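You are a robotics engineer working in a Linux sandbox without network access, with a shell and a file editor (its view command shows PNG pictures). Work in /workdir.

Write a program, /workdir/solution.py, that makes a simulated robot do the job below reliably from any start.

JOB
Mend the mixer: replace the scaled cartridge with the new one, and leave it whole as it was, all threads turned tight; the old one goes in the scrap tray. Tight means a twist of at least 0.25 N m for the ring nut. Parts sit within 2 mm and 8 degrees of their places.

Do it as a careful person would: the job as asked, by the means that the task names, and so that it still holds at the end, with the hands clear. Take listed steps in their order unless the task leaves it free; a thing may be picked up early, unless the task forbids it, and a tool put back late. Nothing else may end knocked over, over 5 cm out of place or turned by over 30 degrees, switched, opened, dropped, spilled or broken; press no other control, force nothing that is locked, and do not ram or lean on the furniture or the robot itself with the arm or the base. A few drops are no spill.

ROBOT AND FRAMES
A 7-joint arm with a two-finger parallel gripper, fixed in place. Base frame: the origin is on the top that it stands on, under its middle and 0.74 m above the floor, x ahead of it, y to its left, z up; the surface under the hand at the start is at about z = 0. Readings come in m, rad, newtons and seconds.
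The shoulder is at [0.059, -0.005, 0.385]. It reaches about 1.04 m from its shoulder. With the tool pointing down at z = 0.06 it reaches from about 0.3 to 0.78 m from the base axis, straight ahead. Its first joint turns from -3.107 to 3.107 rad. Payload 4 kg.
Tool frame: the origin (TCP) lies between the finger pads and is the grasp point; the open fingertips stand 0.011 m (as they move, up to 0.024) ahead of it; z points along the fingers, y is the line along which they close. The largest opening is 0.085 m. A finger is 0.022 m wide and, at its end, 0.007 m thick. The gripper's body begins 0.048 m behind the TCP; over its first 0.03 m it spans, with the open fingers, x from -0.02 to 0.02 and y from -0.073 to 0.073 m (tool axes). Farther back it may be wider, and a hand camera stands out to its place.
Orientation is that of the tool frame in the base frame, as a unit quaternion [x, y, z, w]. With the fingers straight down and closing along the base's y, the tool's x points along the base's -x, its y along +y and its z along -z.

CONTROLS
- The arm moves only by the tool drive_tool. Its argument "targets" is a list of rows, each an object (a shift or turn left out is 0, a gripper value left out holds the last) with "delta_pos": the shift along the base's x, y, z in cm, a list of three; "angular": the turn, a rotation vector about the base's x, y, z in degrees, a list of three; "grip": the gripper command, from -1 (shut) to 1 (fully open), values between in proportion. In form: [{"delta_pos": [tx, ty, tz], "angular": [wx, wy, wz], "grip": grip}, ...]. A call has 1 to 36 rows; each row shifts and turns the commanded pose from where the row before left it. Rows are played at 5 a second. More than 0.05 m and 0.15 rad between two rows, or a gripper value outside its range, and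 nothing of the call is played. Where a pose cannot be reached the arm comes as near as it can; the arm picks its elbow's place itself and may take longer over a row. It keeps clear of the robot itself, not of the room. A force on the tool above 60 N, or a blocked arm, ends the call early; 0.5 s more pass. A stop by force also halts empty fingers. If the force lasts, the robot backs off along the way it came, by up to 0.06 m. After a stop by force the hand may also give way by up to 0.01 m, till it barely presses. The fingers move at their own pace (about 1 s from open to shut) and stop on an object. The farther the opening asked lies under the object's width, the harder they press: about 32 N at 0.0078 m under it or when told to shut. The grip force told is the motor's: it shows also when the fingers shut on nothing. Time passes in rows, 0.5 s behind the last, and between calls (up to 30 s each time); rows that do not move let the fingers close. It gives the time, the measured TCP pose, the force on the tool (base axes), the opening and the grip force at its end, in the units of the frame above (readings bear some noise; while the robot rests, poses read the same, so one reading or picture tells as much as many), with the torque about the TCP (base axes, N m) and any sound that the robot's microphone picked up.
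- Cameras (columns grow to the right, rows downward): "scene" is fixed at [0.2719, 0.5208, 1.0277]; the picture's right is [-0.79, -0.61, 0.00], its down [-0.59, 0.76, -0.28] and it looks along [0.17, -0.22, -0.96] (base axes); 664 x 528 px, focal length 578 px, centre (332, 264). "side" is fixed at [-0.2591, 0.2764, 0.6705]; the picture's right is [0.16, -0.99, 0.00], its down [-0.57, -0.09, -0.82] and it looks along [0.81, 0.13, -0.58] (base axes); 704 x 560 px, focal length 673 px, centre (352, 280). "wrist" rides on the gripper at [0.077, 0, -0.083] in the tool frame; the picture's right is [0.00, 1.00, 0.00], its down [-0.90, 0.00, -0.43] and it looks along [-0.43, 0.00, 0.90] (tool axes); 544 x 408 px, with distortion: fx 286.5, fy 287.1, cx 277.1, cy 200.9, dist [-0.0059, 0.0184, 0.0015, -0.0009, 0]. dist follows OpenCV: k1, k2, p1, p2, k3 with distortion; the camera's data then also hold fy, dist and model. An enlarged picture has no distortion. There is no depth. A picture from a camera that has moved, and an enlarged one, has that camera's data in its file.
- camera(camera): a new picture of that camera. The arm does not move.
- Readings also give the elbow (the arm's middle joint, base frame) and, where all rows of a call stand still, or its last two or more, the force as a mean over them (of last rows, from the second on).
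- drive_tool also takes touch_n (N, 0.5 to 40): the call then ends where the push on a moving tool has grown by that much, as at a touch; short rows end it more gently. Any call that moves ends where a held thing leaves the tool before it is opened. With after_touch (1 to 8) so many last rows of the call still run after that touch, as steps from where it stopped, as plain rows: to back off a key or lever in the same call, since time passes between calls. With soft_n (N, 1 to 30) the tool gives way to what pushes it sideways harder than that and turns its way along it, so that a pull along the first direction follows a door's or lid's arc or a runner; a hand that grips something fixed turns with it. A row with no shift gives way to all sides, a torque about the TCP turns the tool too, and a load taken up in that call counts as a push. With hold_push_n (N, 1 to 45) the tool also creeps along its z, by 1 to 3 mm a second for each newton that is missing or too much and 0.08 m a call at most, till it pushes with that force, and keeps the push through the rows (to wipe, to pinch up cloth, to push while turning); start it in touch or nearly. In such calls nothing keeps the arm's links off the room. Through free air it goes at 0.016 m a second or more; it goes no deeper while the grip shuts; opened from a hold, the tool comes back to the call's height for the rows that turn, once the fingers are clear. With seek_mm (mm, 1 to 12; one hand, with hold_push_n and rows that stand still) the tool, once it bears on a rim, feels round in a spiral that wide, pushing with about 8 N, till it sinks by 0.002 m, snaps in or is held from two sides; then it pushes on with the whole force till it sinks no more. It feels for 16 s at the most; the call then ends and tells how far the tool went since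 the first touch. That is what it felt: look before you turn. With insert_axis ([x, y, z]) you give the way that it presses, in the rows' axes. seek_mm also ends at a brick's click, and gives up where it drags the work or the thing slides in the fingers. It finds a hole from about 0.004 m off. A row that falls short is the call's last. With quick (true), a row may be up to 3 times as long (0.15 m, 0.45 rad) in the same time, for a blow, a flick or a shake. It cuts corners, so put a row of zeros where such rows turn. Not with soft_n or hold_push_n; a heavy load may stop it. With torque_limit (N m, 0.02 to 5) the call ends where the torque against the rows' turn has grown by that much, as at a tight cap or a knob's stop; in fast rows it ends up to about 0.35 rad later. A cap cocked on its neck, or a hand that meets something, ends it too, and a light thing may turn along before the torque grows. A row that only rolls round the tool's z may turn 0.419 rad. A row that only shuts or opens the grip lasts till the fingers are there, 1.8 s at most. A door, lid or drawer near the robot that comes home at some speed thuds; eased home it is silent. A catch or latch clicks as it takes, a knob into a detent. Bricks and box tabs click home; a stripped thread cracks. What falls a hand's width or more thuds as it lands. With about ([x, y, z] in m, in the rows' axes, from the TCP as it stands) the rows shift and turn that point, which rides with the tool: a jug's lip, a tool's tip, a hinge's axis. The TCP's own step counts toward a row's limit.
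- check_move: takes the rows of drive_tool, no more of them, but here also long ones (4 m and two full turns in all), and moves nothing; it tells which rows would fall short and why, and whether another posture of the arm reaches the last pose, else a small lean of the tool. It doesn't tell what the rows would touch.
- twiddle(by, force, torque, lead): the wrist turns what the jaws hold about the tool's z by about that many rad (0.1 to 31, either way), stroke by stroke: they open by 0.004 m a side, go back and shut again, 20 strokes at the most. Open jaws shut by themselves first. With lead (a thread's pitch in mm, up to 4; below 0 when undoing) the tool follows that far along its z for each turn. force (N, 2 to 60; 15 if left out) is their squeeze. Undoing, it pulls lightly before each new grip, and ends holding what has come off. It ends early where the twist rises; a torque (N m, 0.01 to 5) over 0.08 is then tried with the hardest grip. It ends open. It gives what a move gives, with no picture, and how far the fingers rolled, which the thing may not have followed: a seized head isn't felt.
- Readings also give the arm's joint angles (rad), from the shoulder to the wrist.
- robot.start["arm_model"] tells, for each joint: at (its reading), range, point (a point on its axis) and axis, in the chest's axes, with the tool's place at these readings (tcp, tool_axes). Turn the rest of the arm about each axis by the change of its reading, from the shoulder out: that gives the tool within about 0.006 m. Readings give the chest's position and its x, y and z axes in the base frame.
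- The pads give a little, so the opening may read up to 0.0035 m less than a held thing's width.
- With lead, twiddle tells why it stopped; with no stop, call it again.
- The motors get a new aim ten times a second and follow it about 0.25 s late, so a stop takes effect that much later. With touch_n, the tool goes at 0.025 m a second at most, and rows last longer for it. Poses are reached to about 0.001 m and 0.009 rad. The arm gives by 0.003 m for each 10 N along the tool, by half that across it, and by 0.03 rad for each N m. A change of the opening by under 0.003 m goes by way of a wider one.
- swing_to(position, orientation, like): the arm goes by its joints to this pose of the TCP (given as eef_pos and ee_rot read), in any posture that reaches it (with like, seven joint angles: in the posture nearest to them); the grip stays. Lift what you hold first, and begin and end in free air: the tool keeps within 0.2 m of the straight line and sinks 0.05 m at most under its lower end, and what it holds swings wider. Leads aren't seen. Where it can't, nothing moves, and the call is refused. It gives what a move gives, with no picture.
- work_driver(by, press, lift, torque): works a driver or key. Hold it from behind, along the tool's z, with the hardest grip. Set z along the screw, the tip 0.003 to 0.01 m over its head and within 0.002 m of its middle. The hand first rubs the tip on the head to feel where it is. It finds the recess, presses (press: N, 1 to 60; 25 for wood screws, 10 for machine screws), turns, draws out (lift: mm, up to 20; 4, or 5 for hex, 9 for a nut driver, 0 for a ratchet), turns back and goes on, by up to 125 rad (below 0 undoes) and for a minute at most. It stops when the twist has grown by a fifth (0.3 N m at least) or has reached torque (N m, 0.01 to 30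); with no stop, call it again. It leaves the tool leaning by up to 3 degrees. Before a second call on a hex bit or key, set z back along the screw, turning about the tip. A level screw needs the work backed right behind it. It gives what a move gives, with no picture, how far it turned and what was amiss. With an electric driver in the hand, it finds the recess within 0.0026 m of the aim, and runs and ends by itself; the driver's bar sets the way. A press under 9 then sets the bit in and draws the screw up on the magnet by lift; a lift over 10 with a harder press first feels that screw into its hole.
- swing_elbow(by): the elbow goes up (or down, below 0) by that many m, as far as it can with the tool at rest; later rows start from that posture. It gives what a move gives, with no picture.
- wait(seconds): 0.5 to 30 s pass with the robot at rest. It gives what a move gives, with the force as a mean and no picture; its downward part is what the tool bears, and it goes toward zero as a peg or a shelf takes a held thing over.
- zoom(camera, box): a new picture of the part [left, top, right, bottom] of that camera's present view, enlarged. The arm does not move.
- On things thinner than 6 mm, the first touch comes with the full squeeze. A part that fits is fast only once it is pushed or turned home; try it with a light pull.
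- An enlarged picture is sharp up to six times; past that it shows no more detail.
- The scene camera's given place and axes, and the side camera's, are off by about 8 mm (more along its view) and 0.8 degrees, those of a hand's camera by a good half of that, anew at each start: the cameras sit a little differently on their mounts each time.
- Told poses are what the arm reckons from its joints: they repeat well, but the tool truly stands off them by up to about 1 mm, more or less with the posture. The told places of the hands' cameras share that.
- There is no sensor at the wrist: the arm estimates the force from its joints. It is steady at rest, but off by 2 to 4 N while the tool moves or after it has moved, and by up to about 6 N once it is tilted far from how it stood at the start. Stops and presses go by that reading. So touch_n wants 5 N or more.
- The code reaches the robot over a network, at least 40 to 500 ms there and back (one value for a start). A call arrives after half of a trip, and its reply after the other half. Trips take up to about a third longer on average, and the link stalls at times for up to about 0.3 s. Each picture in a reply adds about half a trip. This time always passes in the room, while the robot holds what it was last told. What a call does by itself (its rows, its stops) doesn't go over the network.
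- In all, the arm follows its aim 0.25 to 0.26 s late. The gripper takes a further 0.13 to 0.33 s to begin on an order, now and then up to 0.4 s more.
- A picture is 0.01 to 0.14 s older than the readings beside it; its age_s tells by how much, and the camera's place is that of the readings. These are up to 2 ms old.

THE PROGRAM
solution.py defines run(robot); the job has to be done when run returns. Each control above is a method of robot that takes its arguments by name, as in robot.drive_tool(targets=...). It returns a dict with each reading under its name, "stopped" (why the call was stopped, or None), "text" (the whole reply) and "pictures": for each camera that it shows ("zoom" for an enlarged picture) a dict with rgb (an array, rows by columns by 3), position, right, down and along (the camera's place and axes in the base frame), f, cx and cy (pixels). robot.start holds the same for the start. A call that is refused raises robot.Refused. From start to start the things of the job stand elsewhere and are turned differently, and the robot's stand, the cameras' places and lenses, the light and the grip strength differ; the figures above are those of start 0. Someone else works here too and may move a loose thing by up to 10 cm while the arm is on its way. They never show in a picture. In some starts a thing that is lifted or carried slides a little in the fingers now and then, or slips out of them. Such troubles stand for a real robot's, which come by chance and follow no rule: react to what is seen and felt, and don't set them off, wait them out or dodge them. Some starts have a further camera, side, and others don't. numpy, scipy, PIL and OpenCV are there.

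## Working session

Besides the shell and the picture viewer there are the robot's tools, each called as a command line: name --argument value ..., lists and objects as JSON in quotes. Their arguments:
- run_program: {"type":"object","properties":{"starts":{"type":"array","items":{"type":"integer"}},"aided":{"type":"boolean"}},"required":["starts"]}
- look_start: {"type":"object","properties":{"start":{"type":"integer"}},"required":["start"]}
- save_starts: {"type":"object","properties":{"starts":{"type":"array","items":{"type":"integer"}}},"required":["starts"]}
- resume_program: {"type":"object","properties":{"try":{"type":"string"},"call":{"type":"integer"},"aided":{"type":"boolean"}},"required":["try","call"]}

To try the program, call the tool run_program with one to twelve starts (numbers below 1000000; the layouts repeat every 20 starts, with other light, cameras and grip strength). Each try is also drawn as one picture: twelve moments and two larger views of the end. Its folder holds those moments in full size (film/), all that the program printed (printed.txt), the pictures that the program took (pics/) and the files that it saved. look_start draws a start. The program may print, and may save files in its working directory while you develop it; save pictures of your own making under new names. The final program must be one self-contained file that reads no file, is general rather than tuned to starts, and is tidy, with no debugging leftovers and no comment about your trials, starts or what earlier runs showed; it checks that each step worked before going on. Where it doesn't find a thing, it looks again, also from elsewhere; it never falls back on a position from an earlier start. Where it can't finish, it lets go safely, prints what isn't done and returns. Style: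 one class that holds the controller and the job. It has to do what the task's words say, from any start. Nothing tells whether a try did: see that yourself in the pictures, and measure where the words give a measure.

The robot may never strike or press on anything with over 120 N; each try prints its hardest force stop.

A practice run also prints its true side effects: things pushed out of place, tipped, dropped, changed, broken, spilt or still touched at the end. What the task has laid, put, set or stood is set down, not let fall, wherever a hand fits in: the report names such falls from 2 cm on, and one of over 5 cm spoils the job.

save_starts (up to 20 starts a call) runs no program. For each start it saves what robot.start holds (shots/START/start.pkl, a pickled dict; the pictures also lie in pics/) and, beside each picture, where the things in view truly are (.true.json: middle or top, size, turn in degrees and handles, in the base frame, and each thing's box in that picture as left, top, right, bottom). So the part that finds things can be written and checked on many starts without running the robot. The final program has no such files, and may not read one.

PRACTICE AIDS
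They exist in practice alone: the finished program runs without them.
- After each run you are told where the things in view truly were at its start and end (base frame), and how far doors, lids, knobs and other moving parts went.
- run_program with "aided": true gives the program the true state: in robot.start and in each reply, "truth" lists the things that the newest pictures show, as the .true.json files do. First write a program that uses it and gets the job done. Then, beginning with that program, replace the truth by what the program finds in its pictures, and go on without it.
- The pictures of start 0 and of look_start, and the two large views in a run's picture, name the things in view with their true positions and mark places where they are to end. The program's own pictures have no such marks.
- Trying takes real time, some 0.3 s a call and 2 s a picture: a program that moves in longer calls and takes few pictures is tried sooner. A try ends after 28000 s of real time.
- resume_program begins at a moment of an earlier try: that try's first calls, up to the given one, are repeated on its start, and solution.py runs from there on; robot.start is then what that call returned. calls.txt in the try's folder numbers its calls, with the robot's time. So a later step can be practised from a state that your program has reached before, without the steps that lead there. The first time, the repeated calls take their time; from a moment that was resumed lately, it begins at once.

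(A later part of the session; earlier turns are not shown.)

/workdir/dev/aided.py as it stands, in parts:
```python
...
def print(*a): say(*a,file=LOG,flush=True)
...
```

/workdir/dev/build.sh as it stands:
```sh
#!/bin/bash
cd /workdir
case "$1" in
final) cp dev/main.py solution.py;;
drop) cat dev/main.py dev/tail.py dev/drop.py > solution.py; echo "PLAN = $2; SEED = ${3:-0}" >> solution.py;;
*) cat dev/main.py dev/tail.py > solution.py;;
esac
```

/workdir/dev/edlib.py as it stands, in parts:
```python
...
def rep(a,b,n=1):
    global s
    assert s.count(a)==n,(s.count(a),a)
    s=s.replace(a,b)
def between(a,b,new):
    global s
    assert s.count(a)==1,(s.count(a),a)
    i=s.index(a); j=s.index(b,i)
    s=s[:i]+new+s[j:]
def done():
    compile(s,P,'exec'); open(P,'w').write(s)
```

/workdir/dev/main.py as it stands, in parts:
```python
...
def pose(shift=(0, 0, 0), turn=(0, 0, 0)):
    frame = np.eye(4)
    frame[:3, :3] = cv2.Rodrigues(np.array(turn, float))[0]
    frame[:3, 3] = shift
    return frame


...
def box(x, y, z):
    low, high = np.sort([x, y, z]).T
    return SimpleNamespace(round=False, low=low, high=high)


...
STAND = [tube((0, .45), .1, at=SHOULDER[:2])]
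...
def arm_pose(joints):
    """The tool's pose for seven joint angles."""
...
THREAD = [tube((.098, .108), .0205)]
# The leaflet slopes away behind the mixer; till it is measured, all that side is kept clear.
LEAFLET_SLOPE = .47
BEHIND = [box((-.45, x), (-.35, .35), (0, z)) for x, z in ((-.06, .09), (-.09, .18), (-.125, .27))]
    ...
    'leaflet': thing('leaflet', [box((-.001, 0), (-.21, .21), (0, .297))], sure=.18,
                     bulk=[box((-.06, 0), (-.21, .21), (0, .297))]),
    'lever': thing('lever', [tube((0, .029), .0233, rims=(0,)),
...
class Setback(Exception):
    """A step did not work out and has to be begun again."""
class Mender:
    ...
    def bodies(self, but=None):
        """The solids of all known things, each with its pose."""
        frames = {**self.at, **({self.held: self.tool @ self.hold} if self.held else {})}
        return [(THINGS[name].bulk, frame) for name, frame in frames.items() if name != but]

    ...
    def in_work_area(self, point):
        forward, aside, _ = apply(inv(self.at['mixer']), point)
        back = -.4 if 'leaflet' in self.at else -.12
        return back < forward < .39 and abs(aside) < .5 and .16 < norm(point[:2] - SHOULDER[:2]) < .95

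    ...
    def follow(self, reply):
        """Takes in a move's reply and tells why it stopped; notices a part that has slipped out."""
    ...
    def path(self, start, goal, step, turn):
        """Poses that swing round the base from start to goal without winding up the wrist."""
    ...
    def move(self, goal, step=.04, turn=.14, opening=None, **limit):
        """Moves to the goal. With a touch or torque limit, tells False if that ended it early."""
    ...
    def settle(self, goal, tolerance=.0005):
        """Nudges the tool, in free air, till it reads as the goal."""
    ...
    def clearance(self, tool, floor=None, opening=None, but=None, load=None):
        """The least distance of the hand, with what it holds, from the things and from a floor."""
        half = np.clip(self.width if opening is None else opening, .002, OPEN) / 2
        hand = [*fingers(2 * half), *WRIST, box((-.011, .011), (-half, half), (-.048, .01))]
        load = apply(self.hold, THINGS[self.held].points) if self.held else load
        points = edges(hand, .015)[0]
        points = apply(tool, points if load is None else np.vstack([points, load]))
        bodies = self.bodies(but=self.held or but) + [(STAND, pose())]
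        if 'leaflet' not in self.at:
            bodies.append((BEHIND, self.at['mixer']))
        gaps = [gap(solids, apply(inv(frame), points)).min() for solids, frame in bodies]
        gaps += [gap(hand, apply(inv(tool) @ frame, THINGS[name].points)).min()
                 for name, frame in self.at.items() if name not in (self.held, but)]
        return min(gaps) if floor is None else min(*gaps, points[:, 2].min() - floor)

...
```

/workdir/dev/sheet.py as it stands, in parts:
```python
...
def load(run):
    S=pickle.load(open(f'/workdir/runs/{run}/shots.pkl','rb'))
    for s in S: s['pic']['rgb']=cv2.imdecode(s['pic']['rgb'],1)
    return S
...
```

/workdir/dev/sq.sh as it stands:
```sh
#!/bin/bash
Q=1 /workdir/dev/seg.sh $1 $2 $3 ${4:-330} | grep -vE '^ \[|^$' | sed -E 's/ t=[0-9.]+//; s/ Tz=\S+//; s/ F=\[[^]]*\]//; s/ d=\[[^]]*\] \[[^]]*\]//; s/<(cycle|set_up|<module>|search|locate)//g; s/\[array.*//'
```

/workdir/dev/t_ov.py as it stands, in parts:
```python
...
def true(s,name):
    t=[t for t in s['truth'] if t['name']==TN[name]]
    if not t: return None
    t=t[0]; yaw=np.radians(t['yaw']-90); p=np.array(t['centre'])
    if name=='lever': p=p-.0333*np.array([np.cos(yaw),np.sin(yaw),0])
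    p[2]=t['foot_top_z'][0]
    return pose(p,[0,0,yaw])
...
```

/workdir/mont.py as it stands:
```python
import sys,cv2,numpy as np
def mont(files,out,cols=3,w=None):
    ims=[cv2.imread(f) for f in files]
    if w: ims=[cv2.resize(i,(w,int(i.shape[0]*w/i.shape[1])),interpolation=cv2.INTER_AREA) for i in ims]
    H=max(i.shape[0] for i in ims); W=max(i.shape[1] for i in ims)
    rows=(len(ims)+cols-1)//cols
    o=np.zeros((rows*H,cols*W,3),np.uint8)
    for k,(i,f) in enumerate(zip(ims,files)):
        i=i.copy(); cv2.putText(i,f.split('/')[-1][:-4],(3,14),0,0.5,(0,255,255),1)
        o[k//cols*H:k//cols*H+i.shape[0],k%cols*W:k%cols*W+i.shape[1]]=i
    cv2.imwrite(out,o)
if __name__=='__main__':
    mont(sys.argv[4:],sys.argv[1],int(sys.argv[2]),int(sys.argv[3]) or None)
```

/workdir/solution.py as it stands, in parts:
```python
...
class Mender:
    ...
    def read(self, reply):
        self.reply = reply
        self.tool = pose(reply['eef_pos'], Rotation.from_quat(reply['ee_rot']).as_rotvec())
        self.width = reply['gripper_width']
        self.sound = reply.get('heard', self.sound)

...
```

```bash
cd /workdir && cat dev/ov.py | head -40; python dev/ov.py pics/o.png 3 500 025_5:491:- 025_5:493:- 025_5:497 ; ls runs/025_start5/film | head -20; ls shots/5/pics
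```

```text
"""ov.py OUT COLS W run:view[:k] ...  draw the best fit (or k-th) on that view"""
import sys,pickle,numpy as np,cv2
sys.path.insert(0,'/workdir/dev')
from main import *
from types import SimpleNamespace
_c={}
def rec(d):
    d=d if d.startswith('runs') else 'runs/'+d.replace('_','_start')
    if d not in _c: _c[d]=pickle.load(open('/workdir/'+d+'/rec.pkl','rb'))
    return _c[d]
def picture(R,n):
    p=dict(list(R['calls'][n-1][2]['pictures'].values())[0]); p['rgb']=cv2.imdecode(p['rgb'],1); return p
def mender(R):
    return Mender(SimpleNamespace(start=R['start']))
def view(R,n,m,hand=None):
    p=picture(R,n); told=m.camera_pose(p)
    if hand is None:
        w=[c[2]['gripper_width'] for c in R['calls'][:n] if 'gripper_width' in c[2]] or [.085]
        hand=[(fingers(w[-1]),told@inv(m.mount))] if R['calls'][n-1][1]['camera']=='wrist' else []
    return SimpleNamespace(rgb=cv2.GaussianBlur(p['rgb'].astype(np.float32),(0,0),.7),raw=p['rgb'],told=told,hand=hand,f=p['f'],centre=np.array([p['cx'],p['cy']]),n=n,free=None)
def trim_of(R):
    m=mender(R); f=[f for f in R['fits'] if f['who'].startswith('calibrate')][-1]
    return inv(view(R,f['views'][0],m).told)@f['eyes'][0]
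def draw(m,v,eye,solids,frame,covers=(),k=2,col=(0,255,0),im=None):
    if im is None: im=cv2.resize(v.raw,None,fx=k,fy=k,interpolation=cv2.INTER_CUBIC)
    _,px,_=m.outline(v,eye,solids,frame,covers,.0015)
    for p in px: cv2.circle(im,tuple(((p+.5)*k-.5).round().astype(int)),1,col,-1)
    return im
def save(ims,labels,out,cols,w):
    T=[]
    for im,l in zip(ims,labels):
        im=cv2.resize(im,(w,w*3//4),interpolation=cv2.INTER_AREA); cv2.putText(im,l,(4,16),0,.5,(255,255,0),1); T.append(im)
    while len(T)%cols: T.append(T[0]*0)
    cv2.imwrite(out,np.vstack([np.hstack(T[i:i+cols]) for i in range(0,len(T),cols)])[...,::-1])
if __name__=='__main__':
    ims=[];L=[]
    for a in sys.argv[4:]:
        d,n,*k=a.split(':'); n=int(n); R=rec(d); m=mender(R); v=view(R,n,m)
        F=[f for f in R['fits'] if n in f['views']]
        if F and k!=['-']:
00_0s.png
01_55s.png
02_124s.png
03_207s.png
04_328s.png
05_518s.png
06_813s.png
07_1021s.png
08_1268s.png
09_1571s.png
10_2040s.png
11_2447s.png
000_scene.json
000_scene.png
000_scene.true.json
000_side.json
000_side.png
000_side.true.json
000_wrist.json
000_wrist.png
000_wrist.true.json
```

View /workdir/pics/o.png

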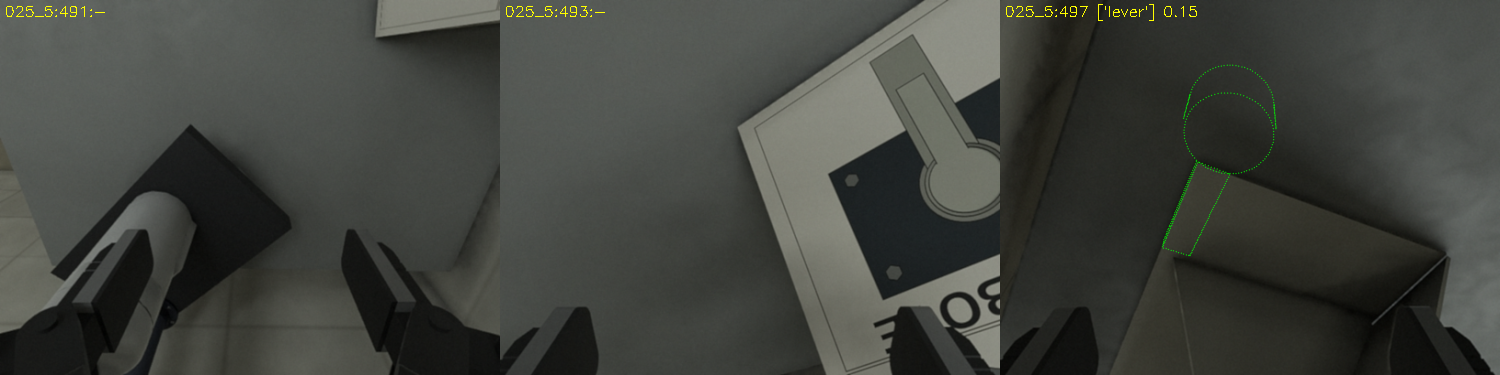

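```bash
cd /workdir && python mont.py pics/o.png 3 660 shots/5/pics/000_scene.png shots/5/pics/000_side.png runs/025_start5/film/06_813s.png runs/025_start5/film/07_1021s.png shots/0/pics/000_side.png shots/3/pics/000_scene.png
```

```text
(no output)
```

View /workdir/pics/o.png

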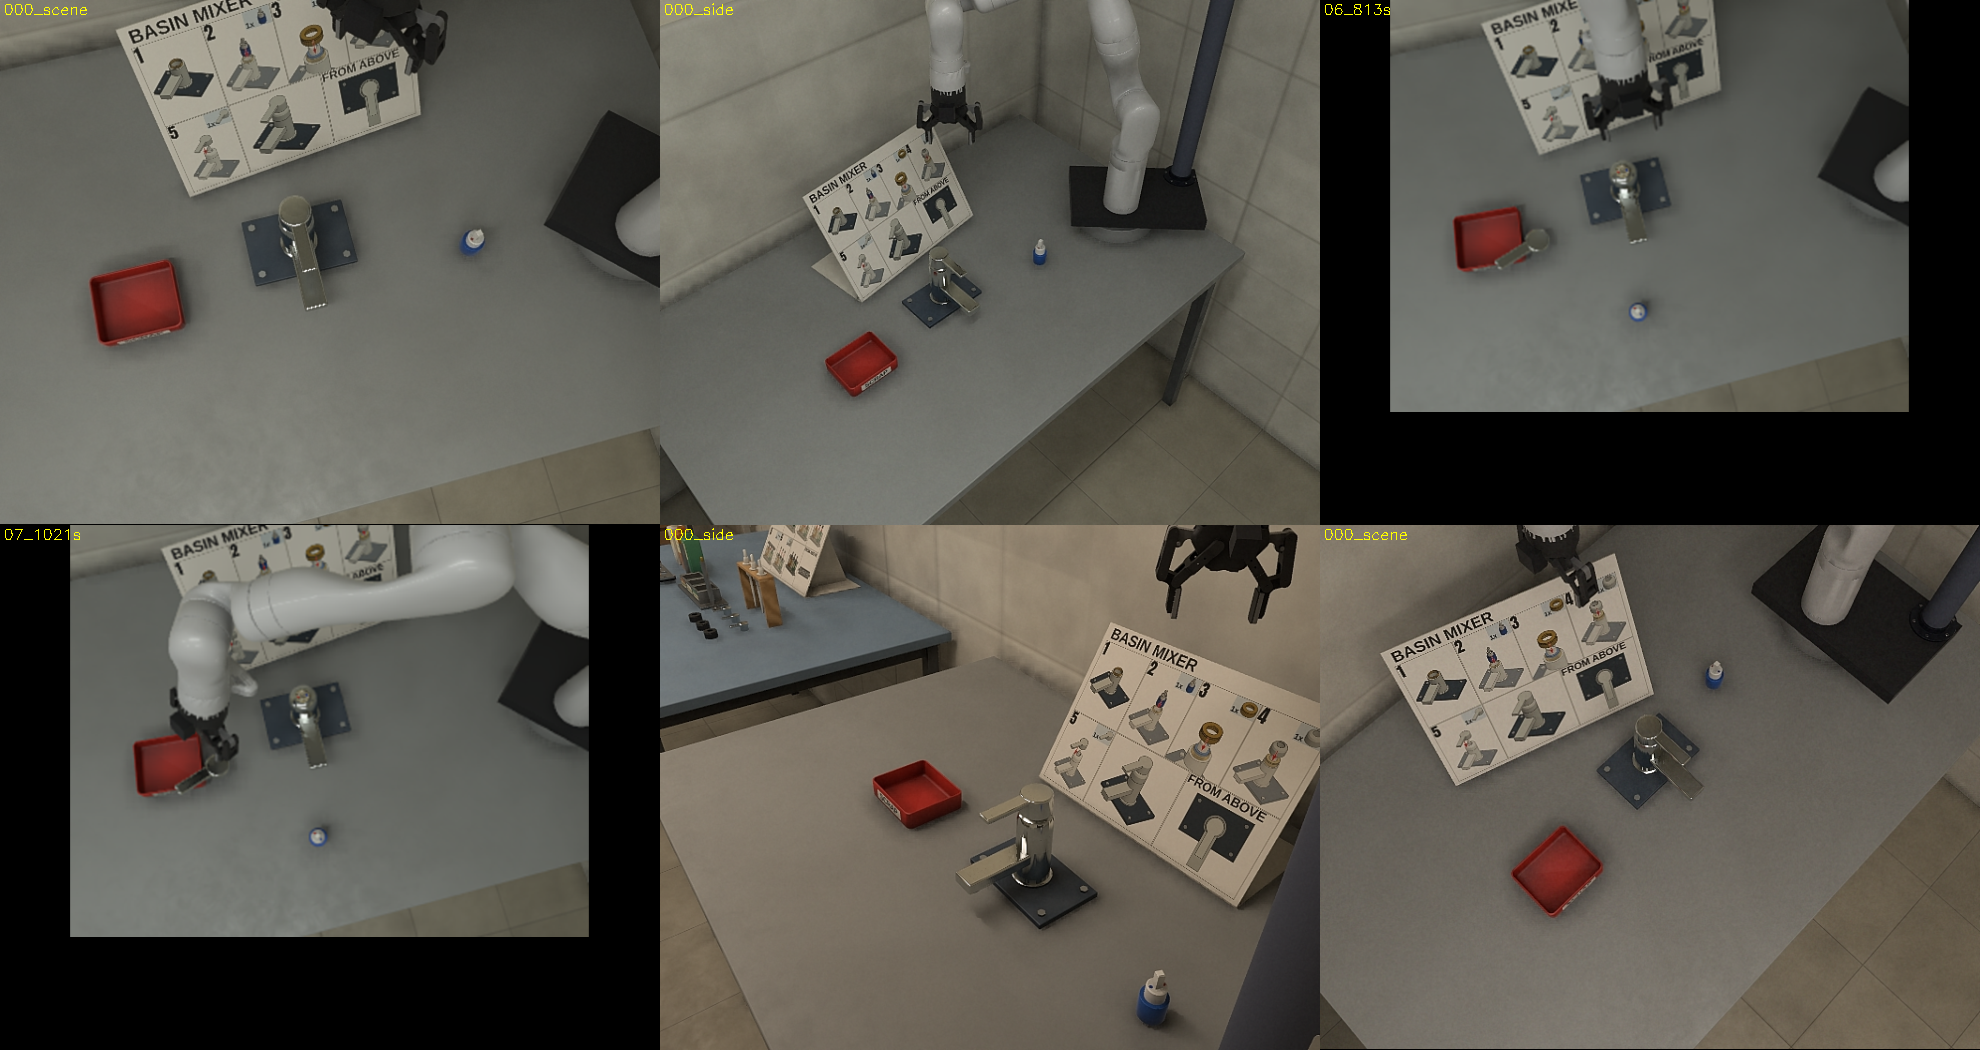

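```bash
cd /workdir && cat dev/edlib.py && python - <<'E'
import sys; sys.path.insert(0,'/workdir/dev')
from edlib import *
rep("""bulk=[box((-.06, 0), (-.21, .21), (0, .297))]),""","""bulk=[box((-.175, 0), (-.21, .21), (0, .297))]),""")
rep("""# The leaflet slopes away behind the mixer; till it is measured, all that side is kept clear.
""","""# Behind the mixer are a sloping leaflet and the wall; unless it is measured, all that side is shunned.
WALL = [box((-.6, -.39), (-1, 1), (0, 1))]
""")
rep("""back = -.4 if 'leaflet' in self.at else -.12""","""back = -.27 if 'leaflet' in self.at else -.12""")
rep("""        bodies = self.bodies(but=self.held or but) + [(STAND, pose())]
        if 'leaflet' not in self.at:
            bodies.append((BEHIND, self.at['mixer']))
""","""        bodies = self.bodies(but=self.held or but) + [(STAND, pose())]
        bodies.append((WALL if 'leaflet' in self.at else WALL + BEHIND, self.at['mixer']))
""")
done()
E
python - <<'E'
import sys,json,glob,numpy as np
for s in range(20):
    T={}
    for f in glob.glob(f'/workdir/shots/{s}/pics/*.true.json'):
        for t in json.load(open(f))['things']: T[t['name']]=t
    d=T['dome cover']; C=np.array(d['centre'][:2]); a=np.radians(d['yaw']-90); R=np.array([[np.cos(a),np.sin(a)],[-np.sin(a),np.cos(a)]])
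    print(s,'base uv',(R@(np.array([0,0])-C)).round(2),'yaw',round(np.degrees(a)), 'leaflet',(R@(np.array(T['leaflet']['centre'][:2])-C)).round(2) if 'leaflet' in T else None, 'new',(R@(np.array(T['new cartridge']['centre'][:2])-C)).round(2) if 'new cartridge' in T else None)
E
```

```text
P='/workdir/dev/main.py'
s=open(P).read()
def rep(a,b,n=1):
    global s
    assert s.count(a)==n,(s.count(a),a)
    s=s.replace(a,b)
def between(a,b,new):
    global s
    assert s.count(a)==1,(s.count(a),a)
    i=s.index(a); j=s.index(b,i)
    s=s[:i]+new+s[j:]
def done():
    compile(s,P,'exec'); open(P,'w').write(s)
0 base uv [0.09 0.55] yaw -225 leaflet [-0.28  0.  ] new [0.03 0.27]
1 base uv [0.04 0.45] yaw 90 leaflet None new [0.08 0.15]
2 base uv [-0.01  0.4 ] yaw 0 leaflet None new [-0.01  0.17]
3 base uv [0.04 0.5 ] yaw 90 leaflet [-0.25 -0.06] new [-0.03  0.21]
4 base uv [-0.01  0.5 ] yaw 90 leaflet None new [0.08 0.14]
5 base uv [0.09 0.55] yaw 45 leaflet [-0.24  0.04] new [0.07 0.27]
6 base uv [0.14 0.55] yaw 90 leaflet None new [0.14 0.19]
7 base uv [-0.21  0.45] yaw 45 leaflet [-0.2   0.01] new [0.14 0.31]
8 base uv [-0.21 -0.55] yaw 0 leaflet [-0.25  0.02] new [0.02 0.26]
9 base uv [-0.06  0.55] yaw 90 leaflet None new [0.06 0.17]
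10 base uv [0.09 0.5 ] yaw 90 leaflet None new [0.14 0.17]
11 base uv [0.09 0.45] yaw 90 leaflet [-0.3  0. ] new [0.06 0.14]
12 base uv [0.04 0.55] yaw 90 leaflet None new [0.22 0.04]
13 base uv [-0.01  0.55] yaw 90 leaflet [-0.2  -0.02] new [0.09 0.14]
14 base uv [0.04 0.5 ] yaw -225 leaflet None new [0.01 0.22]
15 base uv [0.14 0.55] yaw 90 leaflet [-0.22 -0.03] new [0.22 0.22]
16 base uv [0.14 0.45] yaw 90 leaflet [-0.22 -0.03] new [ 0.21 -0.01]
17 base uv [0.19 0.55] yaw -180 leaflet [-0.21 -0.12] new [-0.    0.24]
18 base uv [0.09 0.55] yaw 90 leaflet [-0.25  0.13] new [-0.04  0.13]
19 base uv [-0.06  0.45] yaw 90 leaflet None new [0.03 0.17]
```

```bash
cd /workdir && dev/build.sh dev && python -c "import ast;ast.parse(open('solution.py').read())"
```

```text
(no output)
```

run_program --starts '[56,57,58,59,60,61,62,63,64,65,66,67]' --aided true

```text
start 56: the program ran to its end; ended at 499 s after 272 calls; force stops 0; side effects: none; picture: runs/028_start56/film.png
truly, at the start (base frame, m): new cartridge middle [0.456, 0.067, 0.04], turned 115.0 degrees; tap lever middle [0.45, -0.107, 0.146], turned 180.0 degrees; dome cover middle [0.45, -0.14, 0.114], turned 180.0 degrees; mixer scrap top [0.72, -0.1, 0.004], turned 180.0 degrees; leaflet middle [0.483, -0.36, 0.133], turned -168.0 degrees
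truly, at the end (base frame, m): new cartridge middle [0.451, -0.139, 0.114], turned -179.0 degrees; tap lever middle [0.45, -0.106, 0.146], turned 180.0 degrees; dome cover middle [0.45, -0.14, 0.114], turned 177.0 degrees; scaled cartridge middle [0.702, -0.1, 0.044], turned 165.0 degrees; mixer scrap top [0.72, -0.1, 0.004], turned -180.0 degrees; leaflet middle [0.483, -0.36, 0.133], turned -168.0 degrees; scrap tray middle [0.72, -0.1, 0.018], turned -180.0 degrees
The mixer is mended.

start 57: the program ran to its end; ended at 512 s after 302 calls; force stops 0; side effects: none; picture: runs/028_start57/film.png
truly, at the start (base frame, m): new cartridge middle [0.192, 0.313, 0.04], turned 108.0 degrees; tap lever middle [0.157, 0.55, 0.146], turned -90.0 degrees; dome cover middle [0.19, 0.55, 0.114], turned -90.0 degrees; mixer scrap top [0.15, 0.82, 0.004], turned -90.0 degrees
truly, at the end (base frame, m): new cartridge middle [0.19, 0.551, 0.114], turned -90.0 degrees; tap lever middle [0.157, 0.55, 0.146], turned -89.0 degrees; dome cover middle [0.19, 0.55, 0.114], turned 149.0 degrees; scaled cartridge middle [0.146, 0.804, 0.044], turned -90.0 degrees; mixer scrap top [0.15, 0.82, 0.004], turned -90.0 degrees; leaflet middle [0.402, 0.675, 0.133], turned -99.0 degrees; scrap tray middle [0.15, 0.82, 0.018], turned -90.0 degrees
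Trying again: it found no way there; nothing moved.
Trying again: the lever is no longer where it was.
The mixer is mended.

start 58: the program ran to its end; ended at 488 s after 289 calls; force stops 0; side effects: none; picture: runs/028_start58/film.png
truly, at the start (base frame, m): new cartridge middle [0.423, -0.13, 0.04], turned 17.0 degrees; tap lever middle [0.55, -0.057, 0.146], turned 180.0 degrees; dome cover middle [0.55, -0.09, 0.114], turned 180.0 degrees; mixer scrap top [0.82, -0.05, 0.004], turned 180.0 degrees
truly, at the end (base frame, m): new cartridge middle [0.55, -0.089, 0.114], turned -180.0 degrees; tap lever middle [0.55, -0.056, 0.146], turned 180.0 degrees; dome cover middle [0.55, -0.09, 0.114], turned 179.0 degrees; scaled cartridge middle [0.801, -0.048, 0.044], turned -180.0 degrees; mixer scrap top [0.82, -0.05, 0.004], turned 180.0 degrees; leaflet middle [0.424, -0.342, 0.133], turned -163.0 degrees; scrap tray middle [0.82, -0.05, 0.018], turned 180.0 degrees
The mixer is mended.

start 59: the program ran to its end; ended at 420 s after 265 calls; force stops 0; side effects: none; picture: runs/028_start59/film.png
truly, at the start (base frame, m): new cartridge middle [0.279, 0.095, 0.04], turned 69.0 degrees; tap lever middle [0.45, 0.093, 0.146], turned 180.0 degrees; dome cover middle [0.45, 0.06, 0.114], turned 180.0 degrees; mixer scrap top [0.72, 0.1, 0.004], turned 180.0 degrees; leaflet middle [0.412, -0.25, 0.133], turned 177.0 degrees; scrap tray middle [0.72, 0.1, 0.018], turned 180.0 degrees
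truly, at the end (base frame, m): new cartridge middle [0.45, 0.059, 0.114], turned 180.0 degrees; tap lever middle [0.449, 0.093, 0.146], turned -179.0 degrees; dome cover middle [0.45, 0.06, 0.114], turned -180.0 degrees; scaled cartridge middle [0.704, 0.094, 0.044], turned -165.0 degrees; mixer scrap top [0.72, 0.1, 0.004], turned 180.0 degrees; leaflet middle [0.412, -0.25, 0.133], turned 177.0 degrees; scrap tray middle [0.72, 0.1, 0.018], turned 180.0 degrees
The mixer is mended.

start 60: the program ran to its end; ended at 520 s after 279 calls; force stops 0; side effects: none; picture: runs/028_start60/film.png
truly, at the start (base frame, m): new cartridge middle [0.242, 0.16, 0.04], turned 112.0 degrees; tap lever middle [0.429, 0.349, 0.146], turned -135.0 degrees; dome cover middle [0.453, 0.325, 0.114], turned -135.0 degrees; mixer scrap top [0.615, 0.544, 0.004], turned -135.0 degrees; leaflet middle [0.651, 0.121, 0.133], turned -132.0 degrees
truly, at the end (base frame, m): new cartridge middle [0.453, 0.326, 0.114], turned -135.0 degrees; tap lever middle [0.43, 0.35, 0.146], turned -136.0 degrees; dome cover middle [0.453, 0.325, 0.114], turned -141.0 degrees; scaled cartridge middle [0.604, 0.533, 0.044], turned -135.0 degrees; mixer scrap top [0.615, 0.544, 0.004], turned -135.0 degrees; leaflet middle [0.651, 0.121, 0.133], turned -132.0 degrees; scrap tray middle [0.615, 0.544, 0.018], turned -135.0 degrees
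The mixer is mended.

start 61: the program ran to its end; ended at 452 s after 276 calls; force stops 0; side effects: none; picture: runs/028_start61/film.png
truly, at the start (base frame, m): new cartridge middle [0.3, 0.04, 0.04], turned -171.0 degrees; tap lever middle [0.45, -0.007, 0.146], turned 180.0 degrees; dome cover middle [0.45, -0.04, 0.114], turned 180.0 degrees; mixer scrap top [0.72, 0.0, 0.004], turned 180.0 degrees; scrap tray middle [0.72, 0.0, 0.018], turned 180.0 degrees; leaflet middle [0.36, -0.293, 0.133], turned 169.0 degrees
truly, at the end (base frame, m): new cartridge middle [0.449, -0.04, 0.114], turned 179.0 degrees; tap lever middle [0.45, -0.007, 0.146], turned 179.0 degrees; dome cover middle [0.45, -0.04, 0.114], turned -179.0 degrees; scaled cartridge middle [0.71, -0.001, 0.044], turned -180.0 degrees; mixer scrap top [0.72, 0.0, 0.004], turned 180.0 degrees; leaflet middle [0.36, -0.293, 0.133], turned 169.0 degrees; scrap tray middle [0.72, 0.0, 0.018], turned 180.0 degrees
The mixer is mended.

start 62: the program ran to its end; ended at 476 s after 272 calls; force stops 0; side effects: none; picture: runs/028_start62/film.png
truly, at the start (base frame, m): new cartridge middle [0.003, -0.229, 0.04], turned 134.0 degrees; tap lever middle [0.043, -0.4, 0.146], turned 90.0 degrees; dome cover middle [0.01, -0.4, 0.114], turned 90.0 degrees; mixer scrap top [0.05, -0.67, 0.004], turned 90.0 degrees
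truly, at the end (base frame, m): new cartridge middle [0.01, -0.401, 0.114], turned 90.0 degrees; tap lever middle [0.044, -0.401, 0.146], turned 90.0 degrees; dome cover middle [0.01, -0.4, 0.114], turned 89.0 degrees; scaled cartridge middle [0.052, -0.653, 0.044], turned 89.0 degrees; mixer scrap top [0.05, -0.67, 0.004], turned 90.0 degrees; leaflet middle [-0.213, -0.296, 0.133], turned 91.0 degrees; scrap tray middle [0.05, -0.67, 0.018], turned 90.0 degrees
The mixer is mended.

start 63: the program ran to its end; ended at 480 s after 299 calls; force stops 0; side effects: none; picture: runs/028_start63/film.png
truly, at the start (base frame, m): new cartridge middle [0.289, -0.067, 0.04], turned 90.0 degrees; tap lever middle [0.5, -0.007, 0.146], turned 180.0 degrees; dome cover middle [0.5, -0.04, 0.114], turned 180.0 degrees; mixer scrap top [0.77, 0.0, 0.004], turned 180.0 degrees; leaflet middle [0.563, -0.287, 0.133], turned 162.0 degrees
truly, at the end (base frame, m): new cartridge middle [0.501, -0.04, 0.114], turned -179.0 degrees; tap lever middle [0.5, -0.006, 0.146], turned -180.0 degrees; dome cover middle [0.5, -0.04, 0.114], turned 179.0 degrees; scaled cartridge middle [0.753, 0.001, 0.044], turned 179.0 degrees; mixer scrap top [0.77, 0.0, 0.004], turned -180.0 degrees; leaflet middle [0.563, -0.287, 0.133], turned 162.0 degrees; scrap tray middle [0.77, 0.0, 0.018], turned -180.0 degrees
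The mixer is mended.

start 64: the program ran to its end; ended at 579 s after 294 calls; force stops 0; side effects: none; picture: runs/028_start64/film.png
truly, at the start (base frame, m): new cartridge middle [0.36, 0.09, 0.04], turned -50.0 degrees; tap lever middle [0.5, 0.043, 0.146], turned 180.0 degrees; dome cover middle [0.5, 0.01, 0.114], turned 180.0 degrees; mixer scrap top [0.77, 0.05, 0.004], turned 180.0 degrees
truly, at the end (base frame, m): new cartridge middle [0.501, 0.01, 0.114], turned 179.0 degrees; tap lever middle [0.501, 0.043, 0.146], turned -180.0 degrees; dome cover middle [0.5, 0.01, 0.114], turned -62.0 degrees; scaled cartridge middle [0.755, 0.049, 0.044], turned 180.0 degrees; mixer scrap top [0.77, 0.05, 0.004], turned -180.0 degrees; leaflet middle [0.407, -0.273, 0.133], turned -168.0 degrees; scrap tray middle [0.77, 0.05, 0.018], turned -180.0 degrees
Trying again: the dome cover is no longer where it was.
The mixer is mended.

start 65: the program ran to its end; ended at 449 s after 270 calls; force stops 0; side effects: none; picture: runs/028_start65/film.png
truly, at the start (base frame, m): new cartridge middle [0.187, -0.21, 0.04], turned 148.0 degrees; tap lever middle [0.349, -0.429, 0.146], turned 135.0 degrees; dome cover middle [0.325, -0.452, 0.114], turned 135.0 degrees; mixer scrap top [0.545, -0.615, 0.004], turned 135.0 degrees; leaflet middle [0.127, -0.597, 0.133], turned 142.0 degrees
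truly, at the end (base frame, m): new cartridge middle [0.325, -0.453, 0.114], turned 134.0 degrees; tap lever middle [0.349, -0.43, 0.146], turned 134.0 degrees; dome cover middle [0.325, -0.452, 0.114], turned 132.0 degrees; scaled cartridge middle [0.535, -0.601, 0.044], turned 134.0 degrees; mixer scrap top [0.545, -0.615, 0.004], turned 135.0 degrees; leaflet middle [0.127, -0.597, 0.133], turned 142.0 degrees; scrap tray middle [0.545, -0.615, 0.018], turned 135.0 degrees
The mixer is mended.

start 66: the program ran to its end; ended at 428 s after 272 calls; force stops 0; side effects: none; picture: runs/028_start66/film.png
truly, at the start (base frame, m): new cartridge middle [0.359, -0.004, 0.04], turned -134.0 degrees; tap lever middle [0.55, -0.107, 0.146], turned 180.0 degrees; dome cover middle [0.55, -0.14, 0.114], turned 180.0 degrees; mixer scrap top [0.82, -0.1, 0.004], turned 180.0 degrees
truly, at the end (base frame, m): new cartridge middle [0.55, -0.139, 0.114], turned -179.0 degrees; tap lever middle [0.55, -0.106, 0.146], turned 180.0 degrees; dome cover middle [0.55, -0.14, 0.114], turned 178.0 degrees; scaled cartridge middle [0.802, -0.1, 0.044], turned 165.0 degrees; mixer scrap top [0.82, -0.1, 0.004], turned 180.0 degrees; leaflet middle [0.635, -0.361, 0.133], turned 179.0 degrees; scrap tray middle [0.82, -0.1, 0.018], turned 180.0 degrees
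The mixer is mended.

start 67: the program ran to its end; ended at 590 s after 332 calls; force stops 0; side effects: none; picture: runs/028_start67/film.png
truly, at the start (base frame, m): new cartridge middle [0.349, 0.145, 0.04], turned -157.0 degrees; tap lever middle [0.49, -0.146, 0.146], turned 135.0 degrees; dome cover middle [0.467, -0.17, 0.114], turned 135.0 degrees; mixer scrap top [0.686, -0.332, 0.004], turned 135.0 degrees; leaflet middle [0.32, -0.301, 0.133], turned 136.0 degrees
truly, at the end (base frame, m): new cartridge middle [0.468, -0.17, 0.114], turned 135.0 degrees; tap lever middle [0.491, -0.146, 0.146], turned 135.0 degrees; dome cover middle [0.467, -0.17, 0.114], turned 133.0 degrees; scaled cartridge middle [0.672, -0.324, 0.044], turned 149.0 degrees; mixer scrap top [0.686, -0.332, 0.004], turned 135.0 degrees; leaflet middle [0.32, -0.301, 0.133], turned 136.0 degrees; scrap tray middle [0.686, -0.332, 0.018], turned 135.0 degrees
Trying again: the ring nut slipped out.
Trying again: the lever slipped out.
The mixer is mended.
```

```bash
cd /workdir; grep -n -B6 -A4 'REFUSED' runs/028_start57/log.txt | grep -v FIT | sed -E 's/ t=[0-9.]+//; s/ Tz=\S+//; s/ F=\[[^]]*\]//' | cut -c1-260; grep -c swing runs/028_start*/calls.txt; grep -E 'SETBACK|EXAMINE|TURN' runs/028_start*/log.txt | cut -c1-200
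```

```text
345-230 LOOK inspect<put_on<logged  f 665
347-STEP put_on dome
348-231 hop<look_out<still_there p=[0.189  0.5498 0.2204] psi=144.8 lean=-0.0 w=0.0684 q=[ 0.82  1.12 -1.24  1.3   1.04  1.41  0.53]  
349-232 swing<hop<look_out p=[0.0491 0.4554 0.1846] psi=156.7 lean=-6.4 w=0.0684 q=[ 1.26  0.81 -0.62  1.6   0.52  1.08  0.69]  
350:REFUSED swing_to swing<hop<look_out it found no way there; nothing moved [0.015 0.401 0.22 ] [1.68 0.47 0.   1.93 0.   0.74 0.83]
351-233 set_fingers<let_go<<module> p=[0.0492 0.4554 0.1842] psi=156.7 lean=-6.3 w=0.0704 q=[ 1.26  0.81 -0.62  1.59  0.52  1.08  0.69]  
352-234 let_go<<module><_run_code p=[0.0494 0.4558 0.2002] psi=156.7 lean=-6.3 w=0.0704 q=[ 1.25  0.78 -0.63  1.58  0.51  1.12  0.7 ]  
353-STEP put_on dome
354-235 hop<sight_leaflet<search p=[0.1904 0.5504 0.36  ] psi=122.3 lean=0.1 w=0.0704 q=[ 1.08  0.71 -0.54  1.06  0.34  1.45  0.58]  
runs/028_start56/calls.txt:0
runs/028_start57/calls.txt:1
runs/028_start58/calls.txt:5
runs/028_start59/calls.txt:2
runs/028_start60/calls.txt:2
runs/028_start61/calls.txt:0
runs/028_start62/calls.txt:0
runs/028_start63/calls.txt:6
runs/028_start64/calls.txt:2
runs/028_start65/calls.txt:4
runs/028_start66/calls.txt:4
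runs/028_start67/calls.txt:6
runs/028_start57/log.txt:EXAMINE dome [0.0104 0.4002 0.02  ] True true [0.014, 0.4, 0.016] 0
runs/028_start57/log.txt:SETBACK the lever is no longer where it was
runs/028_start57/log.txt:EXAMINE lever [0.0233 0.5356 0.02  ] True true [-0.018, 0.568, 0.016] 0
runs/028_start58/log.txt:EXAMINE tray [ 0.8114 -0.0407  0.02  ] True true None None
runs/028_start61/log.txt:EXAMINE tray [0.7187 0.0121 0.02  ] True true None None
runs/028_start61/log.txt:EXAMINE new [0.3057 0.0406 0.02  ] True true [0.3, 0.04, 0.04] 0
runs/028_start63/log.txt:TURN new 0->0 w=0.0352 lean=-30 effort=3.7 clear=0.0102
runs/028_start64/log.txt:SETBACK the dome cover is no longer where it was
runs/028_start64/log.txt:EXAMINE dome [ 0.6934 -0.0071  0.02  ] False true [0.499, 0.308, 0.016] 0
runs/028_start64/log.txt:EXAMINE dome [0.4524 0.032  0.02  ] False true [0.499, 0.308, 0.016] 0
runs/028_start64/log.txt:EXAMINE dome [0.5064 0.3139 0.02  ] True true [0.499, 0.308, 0.016] 0
runs/028_start67/log.txt:SETBACK the ring nut slipped out
runs/028_start67/log.txt:EXAMINE nut [0.6438 0.0811 0.02  ] True true [0.627, 0.076, 0.009] 0
runs/028_start67/log.txt:SETBACK the lever slipped out
runs/028_start67/log.txt:EXAMINE lever [ 0.5727 -0.1232  0.02  ] True true [0.602, -0.084, 0.016] 0
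```

```bash
cd /workdir && python - <<'E'
import sys; sys.path.insert(0,'/workdir/dev')
from edlib import *
between("""        for joints in np.linspace(start, end, 2 + int(np.abs(end - start).max()))[1:]:""","""    def settle(self""","""        for joints in np.linspace(start, end, 2 + int(np.abs(end - start).max()))[1:]:
            tool = goal if np.allclose(joints, end) else arm_pose(joints)
            try:
                reply = self.robot.swing_to(
                    position=tool[:3, 3].tolist(), like=joints.tolist(),
                    orientation=Rotation.from_matrix(tool[:3, :3]).as_quat().tolist())
            except self.robot.Refused:
                self.move(tool, .025)
                continue
            self.aim = tool
            if stop := self.follow(reply):
                raise Setback(f'the arm did not get there ({stop})')

""")
done()
E
cat dev/exstat.py; OMP_NUM_THREADS=1 python dev/exstat.py runs/025_start* runs/028_start* runs/024_start* runs/021_start* 2>&1 | tail -80
```

```text
import sys,re,collections,numpy as np
S=collections.defaultdict(list)
for d in sys.argv[1:]:
    fits=[]
    for l in open(d+'/log.txt'):
        m=re.match(r"\s+FIT (\d+) examine\S* \['(\w+)'\] score=([\d.]+).*?(err=\[(.*?)\].*tilt=([\d.]+)/(\d+))?( cpu|$)",l)
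        m2=re.search(r"err=\[(.*?)\].*tilt=([\d.]+)/(\d+)",l)
        if m and m2: fits.append((float(m[3]),np.linalg.norm(np.array(m2[1].split(),float)),abs(float(m2[2])-float(m2[3])),int(m2[3]),m[1]))
        if l.startswith('EXAMINE') and fits:
            name=l.split()[1]; good=[f for f in fits if f[1]<8 and f[2]<20]; bad=[f for f in fits if not(f[1]<12 and f[2]<30)]
            tag=d.split('/')[-1].replace('start','')+':'+fits[0][4]
            if good: S[name,'true',round(fits[0][3]/90)*90].append((max(good)[0],max(bad,default=[0])[0],tag))
            else: S[name,'false',''].append((max(fits)[0],0,tag))
            fits=[]
for k in sorted(S,key=str):
    v=sorted(S[k],reverse=k[1]=='false'); print(k,len(v),' '.join('%.2f/%.2f(%s)'%x for x in v[:5]))
('dome', 'false', '') 18 0.23/0.00(021_4:394) 0.23/0.00(021_4:328) 0.17/0.00(025_14:331) 0.13/0.00(021_4:368) 0.12/0.00(021_4:372)
('dome', 'true', 0) 8 0.26/0.12(025_8:250) 0.28/0.08(025_8:231) 0.29/0.08(025_10:304) 0.29/0.09(025_10:440) 0.30/0.00(025_7:205)
('dome', 'true', 180) 10 0.13/0.13(025_14:256) 0.13/0.13(025_14:369) 0.13/0.12(025_14:323) 0.18/0.11(021_1:180) 0.20/0.14(025_5:563)
('dome', 'true', 90) 7 0.20/0.07(021_1:289) 0.20/0.08(021_2:255) 0.21/0.00(025_5:606) 0.23/0.09(021_2:331) 0.23/0.00(025_9:187)
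('lever', 'false', '') 29 0.27/0.00(025_5:351) 0.23/0.00(024_44:49) 0.16/0.00(024_49:370) 0.15/0.00(024_44:84) 0.15/0.00(024_44:130)
('lever', 'true', 0) 24 0.14/0.11(025_5:461) 0.15/0.11(025_5:389) 0.15/0.11(025_5:319) 0.20/0.16(025_14:105) 0.20/0.16(021_2:150)
('lever', 'true', 180) 5 0.17/0.13(025_5:233) 0.17/0.13(025_14:126) 0.20/0.14(025_8:106) 0.27/0.17(025_10:173) 0.27/0.17(025_10:192)
('lever', 'true', 90) 10 0.18/0.11(025_14:156) 0.18/0.15(025_8:180) 0.18/0.13(025_8:198) 0.19/0.12(025_5:259) 0.19/0.13(025_10:226)
('new', 'true', 0) 4 0.26/0.10(025_9:42) 0.30/0.12(025_5:39) 0.32/0.11(024_45:46) 0.32/0.10(028_61:149)
('new', 'true', 90) 10 0.17/0.12(025_5:58) 0.18/0.11(021_4:44) 0.22/0.14(021_1:42) 0.24/0.15(025_14:40) 0.25/0.10(025_8:41)
('nut', 'false', '') 1 0.21/0.00(025_5:727)
('nut', 'true', 0) 10 0.18/0.12(021_2:524) 0.19/0.12(021_2:541) 0.19/0.12(021_2:507) 0.26/0.13(024_53:195) 0.26/0.14(025_8:329)
('nut', 'true', 180) 10 0.18/0.14(025_5:705) 0.20/0.12(025_14:464) 0.20/0.14(025_9:282) 0.21/0.14(021_1:388) 0.21/0.14(024_49:195)
('nut', 'true', 90) 7 0.15/0.00(025_5:785) 0.15/0.00(025_5:755) 0.27/0.07(021_1:497) 0.27/0.08(024_49:224) 0.27/0.09(021_1:414)
('old', 'false', '') 10 0.14/0.00(025_5:874) 0.11/0.00(025_5:842) 0.10/0.00(025_5:846) 0.10/0.00(025_10:680) 0.10/0.00(025_5:889)
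('old', 'true', 90) 7 0.15/0.09(025_8:437) 0.15/0.11(025_5:934) 0.17/0.12(025_5:897) 0.17/0.11(025_8:446) 0.17/0.11(025_8:455)
```

```bash
cd /workdir && OMP_NUM_THREADS=1 python dev/ov.py pics/o.png 4 480 025_14:256 025_14:323 025_14:331 025_5:319 025_5:351 025_5:461 025_5:727 025_5:755 021_4:394 025_5:874 025_8:437 025_5:934
```

```text
(no output)
```

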